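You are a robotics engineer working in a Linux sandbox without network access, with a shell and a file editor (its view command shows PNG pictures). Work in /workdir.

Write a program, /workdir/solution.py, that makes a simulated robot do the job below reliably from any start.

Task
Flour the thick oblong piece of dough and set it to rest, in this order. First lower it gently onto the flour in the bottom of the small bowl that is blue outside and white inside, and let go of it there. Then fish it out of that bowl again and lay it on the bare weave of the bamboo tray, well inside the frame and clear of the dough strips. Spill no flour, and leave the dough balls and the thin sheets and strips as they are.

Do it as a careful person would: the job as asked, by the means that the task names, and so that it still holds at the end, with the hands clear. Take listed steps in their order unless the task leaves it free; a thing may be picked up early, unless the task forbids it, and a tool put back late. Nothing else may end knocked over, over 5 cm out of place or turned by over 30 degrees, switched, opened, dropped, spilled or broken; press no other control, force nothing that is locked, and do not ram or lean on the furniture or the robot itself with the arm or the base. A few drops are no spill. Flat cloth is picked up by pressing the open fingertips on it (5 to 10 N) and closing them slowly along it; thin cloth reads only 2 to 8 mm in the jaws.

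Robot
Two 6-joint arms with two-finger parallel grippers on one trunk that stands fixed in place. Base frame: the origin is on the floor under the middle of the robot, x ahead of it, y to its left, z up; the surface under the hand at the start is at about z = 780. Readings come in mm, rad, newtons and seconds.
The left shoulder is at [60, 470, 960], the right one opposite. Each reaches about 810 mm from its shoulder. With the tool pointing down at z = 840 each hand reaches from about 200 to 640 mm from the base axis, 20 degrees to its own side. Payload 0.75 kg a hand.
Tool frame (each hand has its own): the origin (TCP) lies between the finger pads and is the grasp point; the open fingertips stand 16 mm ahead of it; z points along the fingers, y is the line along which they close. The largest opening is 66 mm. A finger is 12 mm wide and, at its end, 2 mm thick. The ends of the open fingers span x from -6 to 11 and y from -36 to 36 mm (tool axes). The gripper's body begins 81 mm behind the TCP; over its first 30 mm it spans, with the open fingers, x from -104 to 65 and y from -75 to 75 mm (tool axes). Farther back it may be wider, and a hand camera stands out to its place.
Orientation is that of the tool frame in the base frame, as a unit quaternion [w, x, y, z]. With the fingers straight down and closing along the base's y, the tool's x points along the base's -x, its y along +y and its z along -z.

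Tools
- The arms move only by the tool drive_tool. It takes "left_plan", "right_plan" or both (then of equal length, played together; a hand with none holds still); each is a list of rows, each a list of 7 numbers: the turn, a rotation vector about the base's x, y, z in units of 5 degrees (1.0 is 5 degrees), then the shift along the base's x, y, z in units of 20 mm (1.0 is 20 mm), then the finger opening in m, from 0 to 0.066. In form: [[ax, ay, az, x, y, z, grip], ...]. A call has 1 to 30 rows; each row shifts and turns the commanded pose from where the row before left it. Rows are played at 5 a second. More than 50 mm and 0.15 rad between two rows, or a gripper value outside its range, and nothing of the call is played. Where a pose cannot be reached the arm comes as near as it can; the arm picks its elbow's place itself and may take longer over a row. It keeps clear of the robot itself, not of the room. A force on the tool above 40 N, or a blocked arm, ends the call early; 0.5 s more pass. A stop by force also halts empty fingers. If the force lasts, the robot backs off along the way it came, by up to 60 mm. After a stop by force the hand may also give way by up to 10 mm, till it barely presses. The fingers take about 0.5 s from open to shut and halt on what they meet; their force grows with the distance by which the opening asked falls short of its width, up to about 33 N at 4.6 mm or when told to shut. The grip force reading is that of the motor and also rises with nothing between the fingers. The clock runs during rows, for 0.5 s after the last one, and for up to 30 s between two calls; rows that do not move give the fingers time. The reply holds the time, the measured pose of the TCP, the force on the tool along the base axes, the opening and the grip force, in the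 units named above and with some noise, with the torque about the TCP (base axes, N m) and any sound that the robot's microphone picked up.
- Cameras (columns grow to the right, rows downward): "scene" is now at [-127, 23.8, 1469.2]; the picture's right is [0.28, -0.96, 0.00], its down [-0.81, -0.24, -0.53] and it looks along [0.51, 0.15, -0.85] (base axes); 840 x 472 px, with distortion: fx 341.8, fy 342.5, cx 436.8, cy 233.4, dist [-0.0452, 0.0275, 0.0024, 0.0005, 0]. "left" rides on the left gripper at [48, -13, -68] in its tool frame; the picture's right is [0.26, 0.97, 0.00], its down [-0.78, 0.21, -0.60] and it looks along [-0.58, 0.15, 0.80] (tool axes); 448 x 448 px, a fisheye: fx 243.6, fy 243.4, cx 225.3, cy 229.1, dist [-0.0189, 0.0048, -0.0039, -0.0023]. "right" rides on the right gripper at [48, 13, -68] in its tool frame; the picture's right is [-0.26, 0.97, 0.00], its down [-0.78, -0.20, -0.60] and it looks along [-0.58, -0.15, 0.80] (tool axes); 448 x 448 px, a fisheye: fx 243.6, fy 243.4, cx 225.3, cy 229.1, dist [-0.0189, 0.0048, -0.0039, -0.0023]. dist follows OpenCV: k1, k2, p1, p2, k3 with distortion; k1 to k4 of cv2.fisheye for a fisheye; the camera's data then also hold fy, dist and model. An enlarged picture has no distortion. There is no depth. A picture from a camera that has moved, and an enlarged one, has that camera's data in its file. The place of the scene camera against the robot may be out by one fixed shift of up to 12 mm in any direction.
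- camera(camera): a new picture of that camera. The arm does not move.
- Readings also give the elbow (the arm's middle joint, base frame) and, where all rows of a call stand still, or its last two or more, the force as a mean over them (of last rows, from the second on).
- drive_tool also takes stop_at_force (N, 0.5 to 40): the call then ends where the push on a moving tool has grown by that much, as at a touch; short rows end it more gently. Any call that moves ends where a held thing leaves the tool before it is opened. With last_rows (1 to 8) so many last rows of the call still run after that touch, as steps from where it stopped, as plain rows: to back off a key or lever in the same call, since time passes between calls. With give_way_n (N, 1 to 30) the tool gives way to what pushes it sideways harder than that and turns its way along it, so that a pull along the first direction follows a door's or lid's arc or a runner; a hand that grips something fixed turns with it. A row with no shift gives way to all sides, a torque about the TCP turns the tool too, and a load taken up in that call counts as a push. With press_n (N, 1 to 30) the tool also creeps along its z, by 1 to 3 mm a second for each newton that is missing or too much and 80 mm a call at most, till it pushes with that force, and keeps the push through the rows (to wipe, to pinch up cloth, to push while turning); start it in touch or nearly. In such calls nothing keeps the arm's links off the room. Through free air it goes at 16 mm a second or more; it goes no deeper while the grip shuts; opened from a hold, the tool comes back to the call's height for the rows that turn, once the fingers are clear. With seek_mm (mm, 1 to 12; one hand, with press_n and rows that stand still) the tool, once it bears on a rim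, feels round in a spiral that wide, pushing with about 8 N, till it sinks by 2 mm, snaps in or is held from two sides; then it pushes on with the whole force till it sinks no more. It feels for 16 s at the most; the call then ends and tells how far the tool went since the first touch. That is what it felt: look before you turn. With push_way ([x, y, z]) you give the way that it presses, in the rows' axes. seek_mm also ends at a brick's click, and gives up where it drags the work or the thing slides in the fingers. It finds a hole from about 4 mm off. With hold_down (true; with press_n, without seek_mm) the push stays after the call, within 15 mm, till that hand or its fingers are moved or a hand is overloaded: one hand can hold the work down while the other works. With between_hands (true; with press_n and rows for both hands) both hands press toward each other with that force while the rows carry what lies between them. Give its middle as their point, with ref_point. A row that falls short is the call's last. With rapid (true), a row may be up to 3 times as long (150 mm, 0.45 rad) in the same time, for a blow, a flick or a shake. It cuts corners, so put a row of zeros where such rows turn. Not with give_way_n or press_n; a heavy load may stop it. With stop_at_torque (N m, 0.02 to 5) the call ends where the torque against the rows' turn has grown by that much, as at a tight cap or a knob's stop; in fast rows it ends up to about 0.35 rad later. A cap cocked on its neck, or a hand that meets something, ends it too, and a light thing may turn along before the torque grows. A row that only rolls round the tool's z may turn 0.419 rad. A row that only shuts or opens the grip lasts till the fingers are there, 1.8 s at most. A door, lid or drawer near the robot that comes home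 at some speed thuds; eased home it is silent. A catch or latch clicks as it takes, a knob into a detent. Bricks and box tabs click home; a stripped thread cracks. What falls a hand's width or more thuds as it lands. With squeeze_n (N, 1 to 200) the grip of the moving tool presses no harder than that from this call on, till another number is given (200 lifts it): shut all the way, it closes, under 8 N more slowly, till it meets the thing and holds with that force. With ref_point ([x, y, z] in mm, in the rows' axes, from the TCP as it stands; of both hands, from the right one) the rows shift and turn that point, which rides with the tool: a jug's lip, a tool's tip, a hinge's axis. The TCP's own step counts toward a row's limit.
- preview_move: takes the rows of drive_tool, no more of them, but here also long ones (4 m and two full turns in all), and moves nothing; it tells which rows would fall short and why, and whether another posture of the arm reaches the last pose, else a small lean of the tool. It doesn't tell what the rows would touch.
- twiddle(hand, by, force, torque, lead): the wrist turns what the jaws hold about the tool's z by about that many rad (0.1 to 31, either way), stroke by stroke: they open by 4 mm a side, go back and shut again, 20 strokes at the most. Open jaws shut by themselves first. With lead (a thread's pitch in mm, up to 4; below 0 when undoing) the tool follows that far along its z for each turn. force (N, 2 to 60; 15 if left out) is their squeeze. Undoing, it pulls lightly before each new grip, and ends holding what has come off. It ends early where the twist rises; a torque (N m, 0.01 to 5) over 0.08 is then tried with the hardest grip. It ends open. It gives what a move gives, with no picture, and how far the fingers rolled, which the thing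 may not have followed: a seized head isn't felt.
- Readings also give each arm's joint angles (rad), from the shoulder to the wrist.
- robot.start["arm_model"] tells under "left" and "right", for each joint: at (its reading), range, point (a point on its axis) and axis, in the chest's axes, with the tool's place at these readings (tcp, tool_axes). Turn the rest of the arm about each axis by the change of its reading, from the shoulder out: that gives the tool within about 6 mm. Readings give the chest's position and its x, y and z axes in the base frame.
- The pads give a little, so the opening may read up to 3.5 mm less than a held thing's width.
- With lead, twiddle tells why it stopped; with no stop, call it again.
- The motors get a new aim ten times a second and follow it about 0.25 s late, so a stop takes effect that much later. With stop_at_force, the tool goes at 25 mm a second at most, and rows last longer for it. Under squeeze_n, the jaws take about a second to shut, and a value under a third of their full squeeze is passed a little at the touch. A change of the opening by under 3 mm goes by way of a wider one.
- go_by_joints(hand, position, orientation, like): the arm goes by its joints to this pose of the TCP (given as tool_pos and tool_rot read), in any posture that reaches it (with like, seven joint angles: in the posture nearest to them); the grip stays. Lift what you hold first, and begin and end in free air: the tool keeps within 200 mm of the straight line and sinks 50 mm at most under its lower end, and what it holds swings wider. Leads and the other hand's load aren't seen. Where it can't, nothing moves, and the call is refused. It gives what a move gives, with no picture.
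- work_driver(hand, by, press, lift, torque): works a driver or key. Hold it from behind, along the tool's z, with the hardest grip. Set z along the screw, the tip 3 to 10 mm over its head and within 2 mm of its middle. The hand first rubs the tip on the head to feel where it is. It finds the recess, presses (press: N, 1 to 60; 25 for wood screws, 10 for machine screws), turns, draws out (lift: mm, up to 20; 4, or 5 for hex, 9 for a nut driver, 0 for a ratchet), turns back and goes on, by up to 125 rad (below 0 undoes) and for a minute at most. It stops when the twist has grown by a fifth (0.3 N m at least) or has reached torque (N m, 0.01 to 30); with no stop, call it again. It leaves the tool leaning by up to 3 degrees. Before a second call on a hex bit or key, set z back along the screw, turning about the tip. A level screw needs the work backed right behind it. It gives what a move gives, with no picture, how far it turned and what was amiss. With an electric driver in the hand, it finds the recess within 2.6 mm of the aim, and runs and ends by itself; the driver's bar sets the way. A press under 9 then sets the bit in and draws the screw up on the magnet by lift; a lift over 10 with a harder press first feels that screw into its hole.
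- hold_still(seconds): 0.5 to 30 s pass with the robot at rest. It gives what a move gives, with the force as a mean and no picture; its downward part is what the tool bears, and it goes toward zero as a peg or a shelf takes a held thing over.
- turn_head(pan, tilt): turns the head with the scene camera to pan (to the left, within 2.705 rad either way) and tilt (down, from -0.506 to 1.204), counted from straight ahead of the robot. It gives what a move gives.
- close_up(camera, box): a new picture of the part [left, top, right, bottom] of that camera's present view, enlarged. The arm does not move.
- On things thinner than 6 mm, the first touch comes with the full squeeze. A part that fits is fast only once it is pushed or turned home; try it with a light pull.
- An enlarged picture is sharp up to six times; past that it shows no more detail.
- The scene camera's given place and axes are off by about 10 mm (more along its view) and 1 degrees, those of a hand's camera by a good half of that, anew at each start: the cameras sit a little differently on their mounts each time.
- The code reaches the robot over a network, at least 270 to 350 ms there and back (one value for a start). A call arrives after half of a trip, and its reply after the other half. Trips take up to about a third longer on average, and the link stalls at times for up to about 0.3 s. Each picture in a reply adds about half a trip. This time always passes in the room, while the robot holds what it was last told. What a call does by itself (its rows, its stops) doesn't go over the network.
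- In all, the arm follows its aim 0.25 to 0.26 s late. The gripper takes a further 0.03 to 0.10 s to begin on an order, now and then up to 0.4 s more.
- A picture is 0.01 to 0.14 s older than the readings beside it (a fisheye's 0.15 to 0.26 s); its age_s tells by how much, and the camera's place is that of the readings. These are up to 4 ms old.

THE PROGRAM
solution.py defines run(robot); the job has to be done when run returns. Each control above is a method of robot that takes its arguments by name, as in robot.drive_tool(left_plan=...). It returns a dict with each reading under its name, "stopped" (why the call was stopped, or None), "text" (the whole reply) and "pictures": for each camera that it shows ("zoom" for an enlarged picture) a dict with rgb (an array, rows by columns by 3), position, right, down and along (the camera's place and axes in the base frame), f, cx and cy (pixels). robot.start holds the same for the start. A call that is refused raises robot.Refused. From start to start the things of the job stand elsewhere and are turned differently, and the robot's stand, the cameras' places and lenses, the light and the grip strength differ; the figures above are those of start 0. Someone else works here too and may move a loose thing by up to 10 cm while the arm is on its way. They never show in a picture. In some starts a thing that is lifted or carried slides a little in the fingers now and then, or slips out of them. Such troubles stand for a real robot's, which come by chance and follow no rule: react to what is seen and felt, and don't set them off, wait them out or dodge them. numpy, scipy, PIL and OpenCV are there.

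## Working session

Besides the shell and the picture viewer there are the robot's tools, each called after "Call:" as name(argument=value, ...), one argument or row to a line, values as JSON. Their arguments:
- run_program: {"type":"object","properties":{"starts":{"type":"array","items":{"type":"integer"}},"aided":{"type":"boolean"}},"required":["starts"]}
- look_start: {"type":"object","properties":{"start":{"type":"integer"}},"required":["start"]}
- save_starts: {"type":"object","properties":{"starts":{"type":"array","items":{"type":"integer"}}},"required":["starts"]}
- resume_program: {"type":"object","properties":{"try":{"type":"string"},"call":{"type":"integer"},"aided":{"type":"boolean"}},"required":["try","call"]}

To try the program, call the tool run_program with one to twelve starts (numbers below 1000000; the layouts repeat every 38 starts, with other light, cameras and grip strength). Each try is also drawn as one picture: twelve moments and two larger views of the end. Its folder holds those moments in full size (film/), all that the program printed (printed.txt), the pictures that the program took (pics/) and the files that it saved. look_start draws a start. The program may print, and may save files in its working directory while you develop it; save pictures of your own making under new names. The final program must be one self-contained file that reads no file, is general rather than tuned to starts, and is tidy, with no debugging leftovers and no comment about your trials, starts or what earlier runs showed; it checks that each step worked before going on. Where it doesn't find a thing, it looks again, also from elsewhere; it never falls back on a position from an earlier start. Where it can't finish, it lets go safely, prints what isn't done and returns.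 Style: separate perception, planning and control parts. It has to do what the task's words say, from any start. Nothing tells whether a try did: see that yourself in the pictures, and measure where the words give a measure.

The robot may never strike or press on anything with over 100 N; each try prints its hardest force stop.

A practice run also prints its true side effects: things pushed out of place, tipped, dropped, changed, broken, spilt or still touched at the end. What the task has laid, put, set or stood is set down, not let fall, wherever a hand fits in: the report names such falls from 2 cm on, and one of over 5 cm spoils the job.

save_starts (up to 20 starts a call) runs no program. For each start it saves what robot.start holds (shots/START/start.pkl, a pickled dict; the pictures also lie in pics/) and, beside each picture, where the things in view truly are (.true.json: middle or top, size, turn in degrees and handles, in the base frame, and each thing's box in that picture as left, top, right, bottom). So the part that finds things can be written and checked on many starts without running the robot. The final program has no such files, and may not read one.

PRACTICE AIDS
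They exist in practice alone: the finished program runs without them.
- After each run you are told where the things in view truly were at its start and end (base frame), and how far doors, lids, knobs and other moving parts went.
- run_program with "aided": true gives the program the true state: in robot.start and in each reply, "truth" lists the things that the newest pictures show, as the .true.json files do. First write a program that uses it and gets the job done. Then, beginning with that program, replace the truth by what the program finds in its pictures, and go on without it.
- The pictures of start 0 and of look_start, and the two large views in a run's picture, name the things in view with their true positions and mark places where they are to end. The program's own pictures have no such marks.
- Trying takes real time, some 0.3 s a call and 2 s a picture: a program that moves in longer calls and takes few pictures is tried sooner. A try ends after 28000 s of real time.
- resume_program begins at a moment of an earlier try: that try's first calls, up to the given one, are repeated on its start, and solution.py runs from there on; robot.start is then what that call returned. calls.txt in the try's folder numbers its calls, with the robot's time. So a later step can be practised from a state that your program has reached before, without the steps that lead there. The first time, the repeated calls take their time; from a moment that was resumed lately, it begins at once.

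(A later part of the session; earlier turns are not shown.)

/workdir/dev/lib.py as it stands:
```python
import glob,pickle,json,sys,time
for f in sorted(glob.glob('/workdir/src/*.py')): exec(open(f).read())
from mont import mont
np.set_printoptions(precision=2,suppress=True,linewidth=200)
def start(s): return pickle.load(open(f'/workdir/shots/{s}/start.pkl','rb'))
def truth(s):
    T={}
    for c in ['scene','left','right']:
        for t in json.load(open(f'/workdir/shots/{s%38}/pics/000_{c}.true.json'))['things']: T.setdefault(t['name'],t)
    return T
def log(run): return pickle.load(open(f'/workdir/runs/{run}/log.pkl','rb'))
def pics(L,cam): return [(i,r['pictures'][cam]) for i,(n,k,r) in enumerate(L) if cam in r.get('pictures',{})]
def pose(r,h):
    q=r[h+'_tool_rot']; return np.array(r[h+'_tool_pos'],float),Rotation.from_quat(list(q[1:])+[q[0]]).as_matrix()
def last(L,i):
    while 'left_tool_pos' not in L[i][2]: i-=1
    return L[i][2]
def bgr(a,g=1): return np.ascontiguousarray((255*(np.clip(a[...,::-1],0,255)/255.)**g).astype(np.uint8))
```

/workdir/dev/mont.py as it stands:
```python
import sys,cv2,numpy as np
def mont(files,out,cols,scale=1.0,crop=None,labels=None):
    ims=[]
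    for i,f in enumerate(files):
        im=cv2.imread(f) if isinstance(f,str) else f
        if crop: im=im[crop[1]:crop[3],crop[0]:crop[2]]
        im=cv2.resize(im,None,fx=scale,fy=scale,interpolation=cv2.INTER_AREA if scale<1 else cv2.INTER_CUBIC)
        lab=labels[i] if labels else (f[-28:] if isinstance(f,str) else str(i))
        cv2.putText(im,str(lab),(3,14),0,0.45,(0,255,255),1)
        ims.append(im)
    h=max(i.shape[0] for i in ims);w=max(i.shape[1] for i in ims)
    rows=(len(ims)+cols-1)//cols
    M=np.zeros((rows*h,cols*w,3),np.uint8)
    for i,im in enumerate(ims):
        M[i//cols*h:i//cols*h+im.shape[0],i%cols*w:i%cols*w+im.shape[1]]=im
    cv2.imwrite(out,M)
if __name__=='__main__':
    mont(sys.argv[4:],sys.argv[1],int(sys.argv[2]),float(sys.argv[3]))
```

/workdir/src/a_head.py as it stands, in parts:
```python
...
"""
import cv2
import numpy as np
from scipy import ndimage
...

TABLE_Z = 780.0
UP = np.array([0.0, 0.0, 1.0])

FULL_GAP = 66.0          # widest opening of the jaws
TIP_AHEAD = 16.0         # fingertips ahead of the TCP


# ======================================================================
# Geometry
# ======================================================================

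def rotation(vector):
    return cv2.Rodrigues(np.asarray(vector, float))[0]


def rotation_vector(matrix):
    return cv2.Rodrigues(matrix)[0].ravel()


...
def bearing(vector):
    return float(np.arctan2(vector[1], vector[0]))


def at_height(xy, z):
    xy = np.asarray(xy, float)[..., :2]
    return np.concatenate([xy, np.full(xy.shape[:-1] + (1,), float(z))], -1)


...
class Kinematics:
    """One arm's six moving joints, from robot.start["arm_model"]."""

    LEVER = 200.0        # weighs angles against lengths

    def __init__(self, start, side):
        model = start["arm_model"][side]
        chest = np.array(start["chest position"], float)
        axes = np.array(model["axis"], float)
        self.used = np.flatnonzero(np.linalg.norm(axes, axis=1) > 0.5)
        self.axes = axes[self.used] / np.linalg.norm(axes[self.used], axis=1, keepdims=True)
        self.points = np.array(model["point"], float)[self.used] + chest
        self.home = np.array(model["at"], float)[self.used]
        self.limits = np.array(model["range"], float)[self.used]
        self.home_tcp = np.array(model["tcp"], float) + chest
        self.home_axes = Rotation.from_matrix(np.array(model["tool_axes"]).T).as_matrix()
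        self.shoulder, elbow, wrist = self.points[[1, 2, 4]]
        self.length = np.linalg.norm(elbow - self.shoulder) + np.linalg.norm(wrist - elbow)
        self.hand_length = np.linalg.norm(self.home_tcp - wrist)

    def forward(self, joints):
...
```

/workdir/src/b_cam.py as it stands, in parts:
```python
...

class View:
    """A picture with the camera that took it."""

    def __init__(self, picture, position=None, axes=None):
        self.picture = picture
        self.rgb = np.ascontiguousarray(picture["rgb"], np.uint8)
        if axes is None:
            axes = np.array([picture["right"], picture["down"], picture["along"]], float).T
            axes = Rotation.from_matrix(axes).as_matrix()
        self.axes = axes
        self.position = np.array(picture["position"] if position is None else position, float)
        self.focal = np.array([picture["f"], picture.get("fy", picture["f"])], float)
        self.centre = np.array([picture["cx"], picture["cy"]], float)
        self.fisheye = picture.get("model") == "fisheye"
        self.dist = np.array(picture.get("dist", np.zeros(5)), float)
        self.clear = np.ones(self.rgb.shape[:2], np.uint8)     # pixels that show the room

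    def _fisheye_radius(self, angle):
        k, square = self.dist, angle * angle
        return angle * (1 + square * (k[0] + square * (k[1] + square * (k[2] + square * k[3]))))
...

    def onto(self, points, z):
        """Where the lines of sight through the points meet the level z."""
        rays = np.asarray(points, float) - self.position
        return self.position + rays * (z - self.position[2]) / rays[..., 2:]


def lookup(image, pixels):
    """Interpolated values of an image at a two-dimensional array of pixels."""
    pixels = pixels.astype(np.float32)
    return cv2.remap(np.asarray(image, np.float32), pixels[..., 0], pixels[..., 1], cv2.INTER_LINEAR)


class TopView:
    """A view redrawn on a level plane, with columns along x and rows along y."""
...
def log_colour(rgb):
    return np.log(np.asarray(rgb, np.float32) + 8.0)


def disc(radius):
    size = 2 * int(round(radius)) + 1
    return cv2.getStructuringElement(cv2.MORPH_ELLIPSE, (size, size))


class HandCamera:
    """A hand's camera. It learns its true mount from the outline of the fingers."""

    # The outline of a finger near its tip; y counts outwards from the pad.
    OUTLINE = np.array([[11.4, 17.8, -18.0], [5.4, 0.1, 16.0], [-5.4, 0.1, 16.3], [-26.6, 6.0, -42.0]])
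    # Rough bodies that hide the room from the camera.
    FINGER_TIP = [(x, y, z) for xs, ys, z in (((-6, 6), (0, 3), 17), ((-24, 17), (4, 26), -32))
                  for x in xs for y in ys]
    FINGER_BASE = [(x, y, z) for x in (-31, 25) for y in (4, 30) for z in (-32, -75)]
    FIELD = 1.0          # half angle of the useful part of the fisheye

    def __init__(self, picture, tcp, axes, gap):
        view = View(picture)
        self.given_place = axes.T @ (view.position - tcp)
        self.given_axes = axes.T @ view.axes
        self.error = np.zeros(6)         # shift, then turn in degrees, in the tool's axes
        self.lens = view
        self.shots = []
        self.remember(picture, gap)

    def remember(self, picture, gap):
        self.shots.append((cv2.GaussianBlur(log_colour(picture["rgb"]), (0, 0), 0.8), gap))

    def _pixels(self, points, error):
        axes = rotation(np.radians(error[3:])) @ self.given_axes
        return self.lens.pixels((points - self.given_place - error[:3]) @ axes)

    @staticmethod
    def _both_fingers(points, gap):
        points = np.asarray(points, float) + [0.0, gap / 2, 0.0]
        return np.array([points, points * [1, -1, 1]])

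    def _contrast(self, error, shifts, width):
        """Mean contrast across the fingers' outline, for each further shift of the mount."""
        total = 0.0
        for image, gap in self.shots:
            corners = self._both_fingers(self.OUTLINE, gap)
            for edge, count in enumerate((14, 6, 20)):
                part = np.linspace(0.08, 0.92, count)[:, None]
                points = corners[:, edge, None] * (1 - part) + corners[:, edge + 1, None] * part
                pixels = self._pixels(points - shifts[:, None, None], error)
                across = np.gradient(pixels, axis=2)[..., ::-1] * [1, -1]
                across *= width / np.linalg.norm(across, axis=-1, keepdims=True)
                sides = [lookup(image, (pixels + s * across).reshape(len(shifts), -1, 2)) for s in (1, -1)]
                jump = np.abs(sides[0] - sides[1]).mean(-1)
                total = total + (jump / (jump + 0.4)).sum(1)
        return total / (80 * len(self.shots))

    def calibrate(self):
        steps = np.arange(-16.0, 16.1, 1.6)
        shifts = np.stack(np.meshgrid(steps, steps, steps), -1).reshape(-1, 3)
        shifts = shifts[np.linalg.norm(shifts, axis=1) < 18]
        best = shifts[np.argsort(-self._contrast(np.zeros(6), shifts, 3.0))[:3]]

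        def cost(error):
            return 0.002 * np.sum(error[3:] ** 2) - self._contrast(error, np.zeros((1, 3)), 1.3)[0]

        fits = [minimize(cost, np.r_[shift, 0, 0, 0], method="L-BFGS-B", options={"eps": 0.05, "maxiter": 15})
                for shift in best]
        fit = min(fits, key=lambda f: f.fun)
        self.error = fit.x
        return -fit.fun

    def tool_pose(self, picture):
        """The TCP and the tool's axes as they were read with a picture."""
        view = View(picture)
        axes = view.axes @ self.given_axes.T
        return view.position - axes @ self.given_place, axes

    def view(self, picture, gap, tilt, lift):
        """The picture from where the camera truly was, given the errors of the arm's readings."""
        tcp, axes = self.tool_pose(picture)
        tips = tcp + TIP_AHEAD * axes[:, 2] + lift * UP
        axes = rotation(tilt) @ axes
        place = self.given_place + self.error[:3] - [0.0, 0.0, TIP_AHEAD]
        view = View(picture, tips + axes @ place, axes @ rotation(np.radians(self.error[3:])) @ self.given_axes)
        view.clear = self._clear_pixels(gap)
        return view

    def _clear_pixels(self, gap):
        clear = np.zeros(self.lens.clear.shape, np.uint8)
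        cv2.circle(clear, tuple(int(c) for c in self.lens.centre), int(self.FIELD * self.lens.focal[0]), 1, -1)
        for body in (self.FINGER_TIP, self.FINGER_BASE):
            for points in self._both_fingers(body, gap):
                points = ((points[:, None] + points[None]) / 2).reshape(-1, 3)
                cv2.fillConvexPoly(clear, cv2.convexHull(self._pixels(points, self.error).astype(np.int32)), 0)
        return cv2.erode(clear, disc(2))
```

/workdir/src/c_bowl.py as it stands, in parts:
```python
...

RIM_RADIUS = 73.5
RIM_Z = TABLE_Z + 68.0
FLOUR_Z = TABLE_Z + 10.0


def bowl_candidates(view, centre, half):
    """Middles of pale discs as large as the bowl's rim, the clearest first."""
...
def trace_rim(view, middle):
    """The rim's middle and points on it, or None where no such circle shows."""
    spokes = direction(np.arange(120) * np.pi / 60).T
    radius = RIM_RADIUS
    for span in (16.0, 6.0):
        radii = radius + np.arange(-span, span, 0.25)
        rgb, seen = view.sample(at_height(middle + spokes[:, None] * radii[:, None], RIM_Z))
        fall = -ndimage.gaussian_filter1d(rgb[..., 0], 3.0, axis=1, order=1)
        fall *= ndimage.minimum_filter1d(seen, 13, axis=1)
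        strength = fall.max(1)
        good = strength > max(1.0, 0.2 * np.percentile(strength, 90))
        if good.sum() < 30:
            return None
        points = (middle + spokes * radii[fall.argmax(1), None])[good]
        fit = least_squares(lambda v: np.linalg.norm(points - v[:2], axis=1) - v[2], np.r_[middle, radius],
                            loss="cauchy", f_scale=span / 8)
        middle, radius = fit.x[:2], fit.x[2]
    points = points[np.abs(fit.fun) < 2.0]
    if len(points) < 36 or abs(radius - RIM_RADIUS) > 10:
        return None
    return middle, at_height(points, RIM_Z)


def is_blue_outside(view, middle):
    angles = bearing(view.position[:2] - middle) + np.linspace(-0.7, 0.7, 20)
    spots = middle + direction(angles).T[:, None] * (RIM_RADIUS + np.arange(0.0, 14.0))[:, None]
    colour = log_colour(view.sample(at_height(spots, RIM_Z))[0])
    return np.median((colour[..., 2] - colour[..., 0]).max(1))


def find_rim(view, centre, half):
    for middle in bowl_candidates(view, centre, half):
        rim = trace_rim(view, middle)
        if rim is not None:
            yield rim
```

View /tmp/m.png

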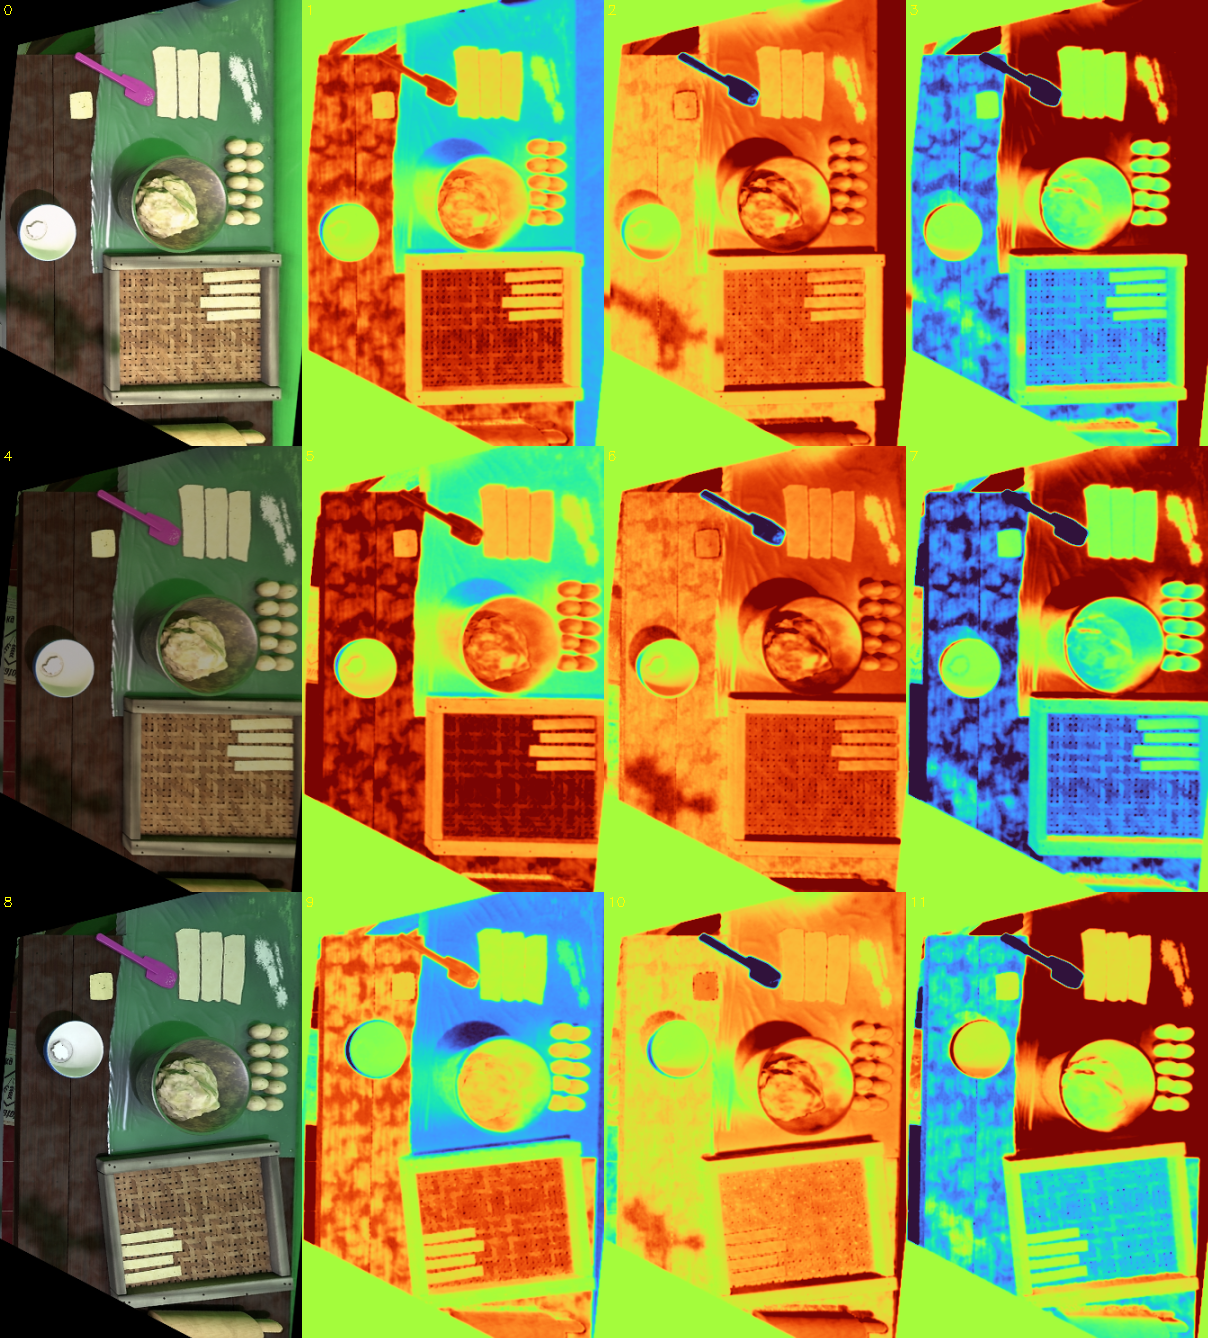

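```bash
cd /workdir && python - <<'E'
p='src/b_cam.py'; s=open(p).read()
s=s[:s.index('class HandCamera')]+'''class HandCamera:
    """A hand's camera. It learns its true mount from the outline of the fingers."""

    # The outline of a finger near its tip, in the tool's axes; y counts outwards from the pad.
    OUTLINE = np.array([[11.4, 17.8, -18.0], [5.4, 0.1, 16.0], [-5.4, 0.1, 16.3], [-26.6, 6.0, -42.0]])
    # Rough bodies that hide the room from the camera.
    FINGER_TIP = [(x, y, z) for xs, ys, z in (((-6, 6), (0, 3), 17), ((-24, 17), (4, 26), -32))
                  for x in xs for y in ys]
    FINGER_BASE = [(x, y, z) for x in (-31, 25) for y in (4, 30) for z in (-32, -75)]
    LOAD = [(x, y, z) for x in (-44, 44) for y in (-34, 34) for z in (4, 22)]
    FIELD = 1.0          # half angle of the useful part of the fisheye

    def __init__(self, picture, tcp, axes):
        self.lens = View(picture)
        self.given_place = axes.T @ (self.lens.position - tcp)
        self.given_axes = axes.T @ self.lens.axes
        self.error = np.zeros(6)         # shift, then turn in degrees, in the tool's axes

    def _mount(self, error):
        return self.given_place + error[:3], rotation(np.radians(error[3:])) @ self.given_axes

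    def _pixels(self, points, error):
        place, axes = self._mount(error)
        return self.lens.pixels((points - place) @ axes)

    @staticmethod
    def _both_fingers(points, gap):
        points = np.asarray(points, float) + [0.0, gap / 2, 0.0]
        return np.array([points, points * [1, -1, 1]])

    def _contrast(self, images, error, shifts, width):
        """Mean contrast across the fingers' outline, for each further shift of the mount."""
        jumps = []
        for image, gap in images:
            corners = self._both_fingers(self.OUTLINE, gap)
            for edge, count in enumerate((14, 6, 20)):
                part = np.linspace(0.08, 0.92, count)[:, None]
                points = corners[:, edge, None] * (1 - part) + corners[:, edge + 1, None] * part
                pixels = self._pixels(points - shifts[:, None, None], error)
                across = np.gradient(pixels, axis=2)[..., ::-1] * [1, -1]
                across *= width / np.linalg.norm(across, axis=-1, keepdims=True)
                sides = [lookup(image, (pixels + s * across).reshape(len(shifts), -1, 2)) for s in (1, -1)]
                jumps.append(np.abs(sides[0] - sides[1]).mean(-1))
        jumps = np.concatenate(jumps, 1)
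        return (jumps / (jumps + 0.4)).mean(1)

    def calibrate(self, shots):
        """Fits the mount to pictures that show the fingers before something pale."""
        images = [(cv2.GaussianBlur(log_colour(shot.picture["rgb"]), (0, 0), 0.8), shot.gap) for shot in shots]
        steps = np.arange(-16.0, 16.1, 1.6)
        shifts = np.stack(np.meshgrid(steps, steps, steps), -1).reshape(-1, 3)
        shifts = shifts[np.linalg.norm(shifts, axis=1) < 19]
        best = shifts[np.argsort(-self._contrast(images, np.zeros(6), shifts, 3.0))[:3]]

        def cost(error):
            return 0.002 * np.sum(error[3:] ** 2) - self._contrast(images, error, np.zeros((1, 3)), 1.3)[0]

        fits = [minimize(cost, np.r_[shift, 0, 0, 0], method="L-BFGS-B", options={"eps": 0.05, "maxiter": 15})
                for shift in best]
        self.error = min(fits, key=lambda fit: fit.fun).x

    def read_pose(self, picture):
        """The fingertips and the tool's axes as they were read with a picture."""
        position, axes = camera_pose(picture)
        axes = axes @ self.given_axes.T
        return position + axes @ (TIPS - self.given_place), axes

    def pose(self, tips, axes):
        """The camera's place and axes for a pose of the fingertips."""
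        place, turn = self._mount(self.error)
        return tips + axes @ (place - TIPS), axes @ turn

    def clear_pixels(self, gap, loaded):
        clear = np.zeros(self.lens.clear.shape, np.uint8)
        cv2.circle(clear, tuple(int(c) for c in self.lens.centre), int(self.FIELD * self.lens.focal[0]), 1, -1)
        bodies = [*self._both_fingers(self.FINGER_TIP, gap), *self._both_fingers(self.FINGER_BASE, gap)]
        for points in bodies + [np.array(self.LOAD, float)] * loaded:
            points = ((points[:, None] + points[None]) / 2).reshape(-1, 3)
            cv2.fillConvexPoly(clear, cv2.convexHull(self._pixels(points, self.error).astype(np.int32)), 0)
        return cv2.erode(clear, disc(2))


class HandError:
    """How a hand truly lies against its readings: a tilt that swings with the arm, and a height."""

    def __init__(self, shoulder, values=(0.0, 0.0, 0.0, 0.0)):
        self.shoulder = shoulder
        self.tilt, self.lift = np.radians(values[:3]), values[3] * UP

    def _turn(self, tips):
        return rotation(rotation(UP * bearing(tips - self.shoulder)) @ self.tilt)

    def to_true(self, tips, axes):
        return tips + self.lift, self._turn(tips) @ axes

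    def to_read(self, tips, axes):
        return tips - self.lift, self._turn(tips).T @ axes
'''
s=s.replace('''class View:
    """A picture with the camera that took it."""

    def __init__(self, picture, position=None, axes=None):
        self.picture = picture
        self.rgb = np.ascontiguousarray(picture["rgb"], np.uint8)
        if axes is None:
            axes = np.array([picture["right"], picture["down"], picture["along"]], float).T
            axes = Rotation.from_matrix(axes).as_matrix()
        self.axes = axes
        self.position = np.array(picture["position"] if position is None else position, float)
''','''Shot = namedtuple("Shot", "picture gap loaded")


def camera_pose(picture):
    axes = np.array([picture["right"], picture["down"], picture["along"]], float).T
    return np.array(picture["position"], float), Rotation.from_matrix(axes).as_matrix()


class View:
    """A picture with the camera that took it."""

    def __init__(self, picture, pose=None):
        self.rgb = np.ascontiguousarray(picture["rgb"], np.uint8)
        self.position, self.axes = pose or camera_pose(picture)
''')
s=s.replace('''
    def onto(self, points, z):
        """Where the lines of sight through the points meet the level z."""
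        rays = np.asarray(points, float) - self.position
        return self.position + rays * (z - self.position[2]) / rays[..., 2:]
''','')
open(p,'w').write(s)

p='src/a_head.py'; s=open(p).read()
s=s.replace("import cv2\n","from collections import namedtuple\n\nimport cv2\n")
s=s.replace('''TABLE_Z = 780.0
UP = np.array([0.0, 0.0, 1.0])

FULL_GAP = 66.0          # widest opening of the jaws
TIP_AHEAD = 16.0         # fingertips ahead of the TCP
''','''UP = np.array([0.0, 0.0, 1.0])
TIPS = np.array([0.0, 0.0, 16.0])    # between the fingertips, in the tool's axes
FULL_GAP = 66.0                      # widest opening of the jaws

TABLE_Z = 780.0
RIM_Z = TABLE_Z + 68.0               # the small bowl
RIM_RADIUS = 74.0
FLOUR_Z = TABLE_Z + 10.0
WEAVE_Z = TABLE_Z + 9.0              # the tray
FRAME_Z = TABLE_Z + 32.0
DOUGH_THICKNESS = 9.0
DOUGH_RADIUS = 49.0                  # from its middle to its corners


class Trouble(Exception):
    """A step did not work; the job looks again and goes on from what it sees."""
''')
s=s.replace('''"""One arm's six moving joints, from robot.start["arm_model"].""" ''','')
s=s.replace('''        self.home_tcp = np.array(model["tcp"], float) + chest
        self.home_axes = Rotation.from_matrix(np.array(model["tool_axes"]).T).as_matrix()
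''','''        self.home_tcp = np.array(model["tcp"], float) + chest
        self.home_axes = Rotation.from_matrix(np.array(model["tool_axes"]).T).as_matrix()
''')
s=s.replace('''        self.length = np.linalg.norm(elbow - self.shoulder) + np.linalg.norm(wrist - elbow)
        self.hand_length = np.linalg.norm(self.home_tcp - wrist)
''','''        self.reach = np.linalg.norm(elbow - self.shoulder) + np.linalg.norm(wrist - elbow) - self.RESERVE
        self.hand_length = np.linalg.norm(self.home_tcp - wrist) + TIPS[2]

    def reaches(self, tips, axes):
        return np.linalg.norm(tips - self.hand_length * axes[:, 2] - self.shoulder) <= self.reach

    def lean_out(self, tips, axes):
        """The axes, leant away from the shoulder just so far that the fingertips get to their place."""
        pivot = np.cross(tips - self.shoulder, UP)
        step = rotation(0.002 * pivot / np.linalg.norm(pivot))
        for _ in range(400):
            if self.reaches(tips, axes):
                break
            axes = step @ axes
        return axes
''')
s=s.replace('''    LEVER = 200.0        # weighs angles against lengths
''','''    LEVER = 200.0        # weighs angles against lengths
    RESERVE = 12.0       # the arm stays this much short of full stretch
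''')
open(p,'w').write(s)

p='src/c_bowl.py'; s=open(p).read()
s=s.replace('''RIM_RADIUS = 73.5
RIM_Z = TABLE_Z + 68.0
FLOUR_Z = TABLE_Z + 10.0
''','''Rim = namedtuple("Rim", "middle points")
''')
s=s.replace("return middle, at_height(points, RIM_Z)","return Rim(middle, at_height(points, RIM_Z))")
s=s.replace("    return np.median((colour[..., 2] - colour[..., 0]).max(1))\n","    return np.median((colour[..., 2] - colour[..., 0]).max(1)) > 0.15\n")
s=s[:s.index('def find_rim')]+'''def find_rims(view, centre, half):
    return filter(None, (trace_rim(view, middle) for middle in bowl_candidates(view, centre, half)))


def find_bowl(view, centre, half):
    """The middle of the blue and white bowl in a view from the side, or None."""
    return next((rim.middle for rim in find_rims(view, centre, half)
                 if len(rim.points) > 80 and is_blue_outside(view, rim.middle)), None)


def fit_hand_error(camera, shoulder, sightings, middle):
    """The hand's error that makes one level circle of all sightings of the rim, and the misfit.

    A sighting is a picture with the lines of sight to the rim, in the camera's axes.
    """
    poses = [camera.read_pose(picture) for picture, _ in sightings]

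    def misses(values):
        error, parts = HandError(shoulder, values), []
        for pose, (_, lines) in zip(poses, sightings):
            position, axes = camera.pose(*error.to_true(*pose))
            lines = lines @ axes.T
            points = position + lines * (RIM_Z - position[2]) / lines[:, 2:]
            parts.append(np.linalg.norm(points[:, :2] - values[4:], axis=1) - RIM_RADIUS)
        return np.concatenate(parts)

    fit = least_squares(misses, np.r_[np.zeros(4), middle], loss="soft_l1", f_scale=0.4)
    return HandError(shoulder, fit.x), np.sqrt(np.mean(fit.fun ** 2))
'''
open(p,'w').write(s)
E
cat > src/d_dough.py <<'E'


# ======================================================================
# Perception: the dough, the tray and the table
# ======================================================================

def warmth(rgb):
    """Redness against blue and green, weighed so that shade hardly changes it."""
    return log_colour(rgb) @ np.array([1.7, -0.7, -1.0], np.float32)


def sharp_outlines(top, feature, areas, contrast):
    """Level lines of a feature that enclose a fitting area, each with its sharpness from 0 to 1."""
    steepness = np.hypot(*np.gradient(feature))
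    steepness = steepness / (steepness + contrast)
    in_sight = cv2.erode(top.seen.astype(np.uint8), disc(3), borderValue=0) > 0
    if not in_sight.any():
        return
    for level in np.linspace(*np.percentile(feature[in_sight], [1, 99.9]), 24)[1:-1]:
        mask = cv2.morphologyEx(((feature > level) & top.seen).astype(np.uint8), cv2.MORPH_OPEN, disc(2))
        for contour in cv2.findContours(mask, cv2.RETR_LIST, cv2.CHAIN_APPROX_NONE)[0]:
            if areas[0] < cv2.contourArea(contour) * top.step ** 2 < areas[1]:
                columns, rows = contour[:, 0].T
                sharpness = np.where(in_sight[rows, columns], steepness[rows, columns], 0.3)
                yield contour, float(np.sort(sharpness)[:len(rows) * 2 // 3].mean())


def filled(top, contour):
    return cv2.drawContours(np.zeros(top.seen.shape, np.uint8), [contour], -1, 1, cv2.FILLED) > 0


def box_sides(top, contour):
    return np.sort(cv2.minAreaRect(contour)[1]) * top.step


def middle_of(outline):
    moments = cv2.moments((outline - outline[0]).astype(np.float32))
    return outline[0] + np.array([moments["m10"], moments["m01"]]) / moments["m00"]


def dough_candidates(top):
    rgb = cv2.GaussianBlur(top.rgb, (0, 0), 1.2)
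    colour = log_colour(rgb)
    yellow = np.minimum(rgb[..., 0], rgb[..., 1]) - rgb[..., 2]
    for feature, contrast in ((np.sqrt(rgb[..., 1]), 0.5), (warmth(rgb), 0.04), (yellow, 8.0)):
        for contour, sharpness in sharp_outlines(top, feature, (2000, 5600), contrast):
            width, length = box_sides(top, contour)
            area = cv2.contourArea(contour) * top.step ** 2
            if width < 40 or length > 98 or area < 0.6 * width * length:
                continue
            red, green, blue = np.median(colour[filled(top, contour)], axis=0)
            if green - blue > 0.1 and red - blue > 0.05 and green - red > -0.15 and green > np.log(60):
                yield sharpness * min(1.0, area / 3400), top.place(contour[:, 0])


def find_dough(top):
    """The outline of the thick piece of dough, or None."""
    score, outline = max(dough_candidates(top), key=lambda found: found[0], default=(0.0, None))
    return outline if score > 0.3 else None


def find_weave(top):
    """The outline of the tray's bare weave, which leaves out the frame and the strips, or None."""
    rgb = cv2.GaussianBlur(top.rgb, (0, 0), 2.0)
    found = []
    for contour, sharpness in sharp_outlines(top, warmth(rgb), (70000, 160000), 0.04):
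        width, length = box_sides(top, contour)
        pale = np.median(rgb[filled(top, contour), 0]) > np.median(rgb[top.seen, 0])
        if pale and 280 < width < 380 and 300 < length < 460:
            found.append((sharpness, top.place(contour[:, 0])))
    return max(found, key=lambda item: item[0], default=(0.0, None))[1]


def bare_table(top):
    """Where the dark wood of the table shows."""
    rgb = cv2.GaussianBlur(top.rgb, (0, 0), 2.0)
    dark = rgb.max(-1) < 0.6 * np.percentile(rgb[top.seen].max(-1), 97)
    wooden = rgb[..., 1] < rgb[..., 0] + 15
    return cv2.morphologyEx((dark & wooden & top.seen).astype(np.uint8), cv2.MORPH_CLOSE, disc(2)) > 0


def depth_inside(outline, points):
    """How far each point lies inside an outline; negative outside."""
    polygon = cv2.approxPolyDP(outline.astype(np.float32), 1.5, True)
    return np.array([cv2.pointPolygonTest(polygon, (float(x), float(y)), True) for x, y in points])
E
cd dev && cat > t5.py <<'E'
from lib import *
def draw(im,t,o,c):
    if o is not None: cv2.polylines(im,[np.round((o-t.corner)/t.step).astype(np.int32)],True,c,1)
out=[]
for s in range(40):
    st=start(s); T=truth(s); v=View(st['pictures']['scene']); d=np.array(T['flattened dough piece']['centre'][:2])
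    t=TopView(v,(580,130),np.array([430,600]),785,2); t0=time.time()
    C=[(sc,np.linalg.norm(middle_of(o)-d)<50) for sc,o in dough_candidates(t)]
    out.append((s,round(max([c for c,k in C if k],default=0),2),round(max([c for c,k in C if not k],default=0),2)))
print(out,time.time()-t0)
ims=[]
for s in (0,2,8,14,19,28):
    L=log(f'010_start{s}'); v=View(L[8][2]['pictures']['zoom']); t=TopView(v,(580,130),np.array([430,600]),785,2); d=np.array(truth(s)['flattened dough piece']['centre'][:2])
    C=[(sc,np.linalg.norm(middle_of(o)-d)<50) for sc,o in dough_candidates(t)]
    print(s,round(max([c for c,k in C if k],default=0),2),round(max([c for c,k in C if not k],default=0),2))
    im=bgr(t.rgb); im[bare_table(t),0]+=60; draw(im,t,find_dough(t),(0,0,255)); t0=time.time(); draw(im,t,find_weave(t),(255,0,0)); ims.append(im)
mont(ims,'/tmp/m.png',3,1.0)
E
python t5.py
```

```text
[(0, 0.81, 0.52), (1, 0.78, 0.57), (2, 0.79, 0.46), (3, 0.76, 0.44), (4, 0.8, 0.29), (5, 0.81, 0.48), (6, 0.77, 0.5), (7, 0.74, 0.34), (8, 0.74, 0.3), (9, 0.79, 0.38), (10, 0.8, 0.51), (11, 0.8, 0.73), (12, 0.81, 0.48), (13, 0.8, 0.73), (14, 0.79, 0.69), (15, 0.8, 0.74), (16, 0.79, 0.5), (17, 0.81, 0.5), (18, 0.78, 0.65), (19, 0.79, 0.69), (20, 0.79, 0.47), (21, 0.79, 0.61), (22, 0.81, 0.34), (23, 0.8, 0.64), (24, 0.78, 0.5), (25, 0.82, 0.6), (26, 0.82, 0.44), (27, 0.77, 0.29), (28, 0.81, 0.5), (29, 0.81, 0.58), (30, 0.17, 0.79), (31, 0.76, 0.44), (32, 0.81, 0.7), (33, 0.8, 0.61), (34, 0.77, 0.48), (35, 0.78, 0.51), (36, 0.81, 0.46), (37, 0.83, 0.56), (38, 0.79, 0.5), (39, 0.76, 0.59)] 0.07943558692932129
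0 0.82 0.56
2 0.82 0.58
8 0.8 0.07
14 0.82 0.53
19 0.83 0.7
28 0.83 0.54
```

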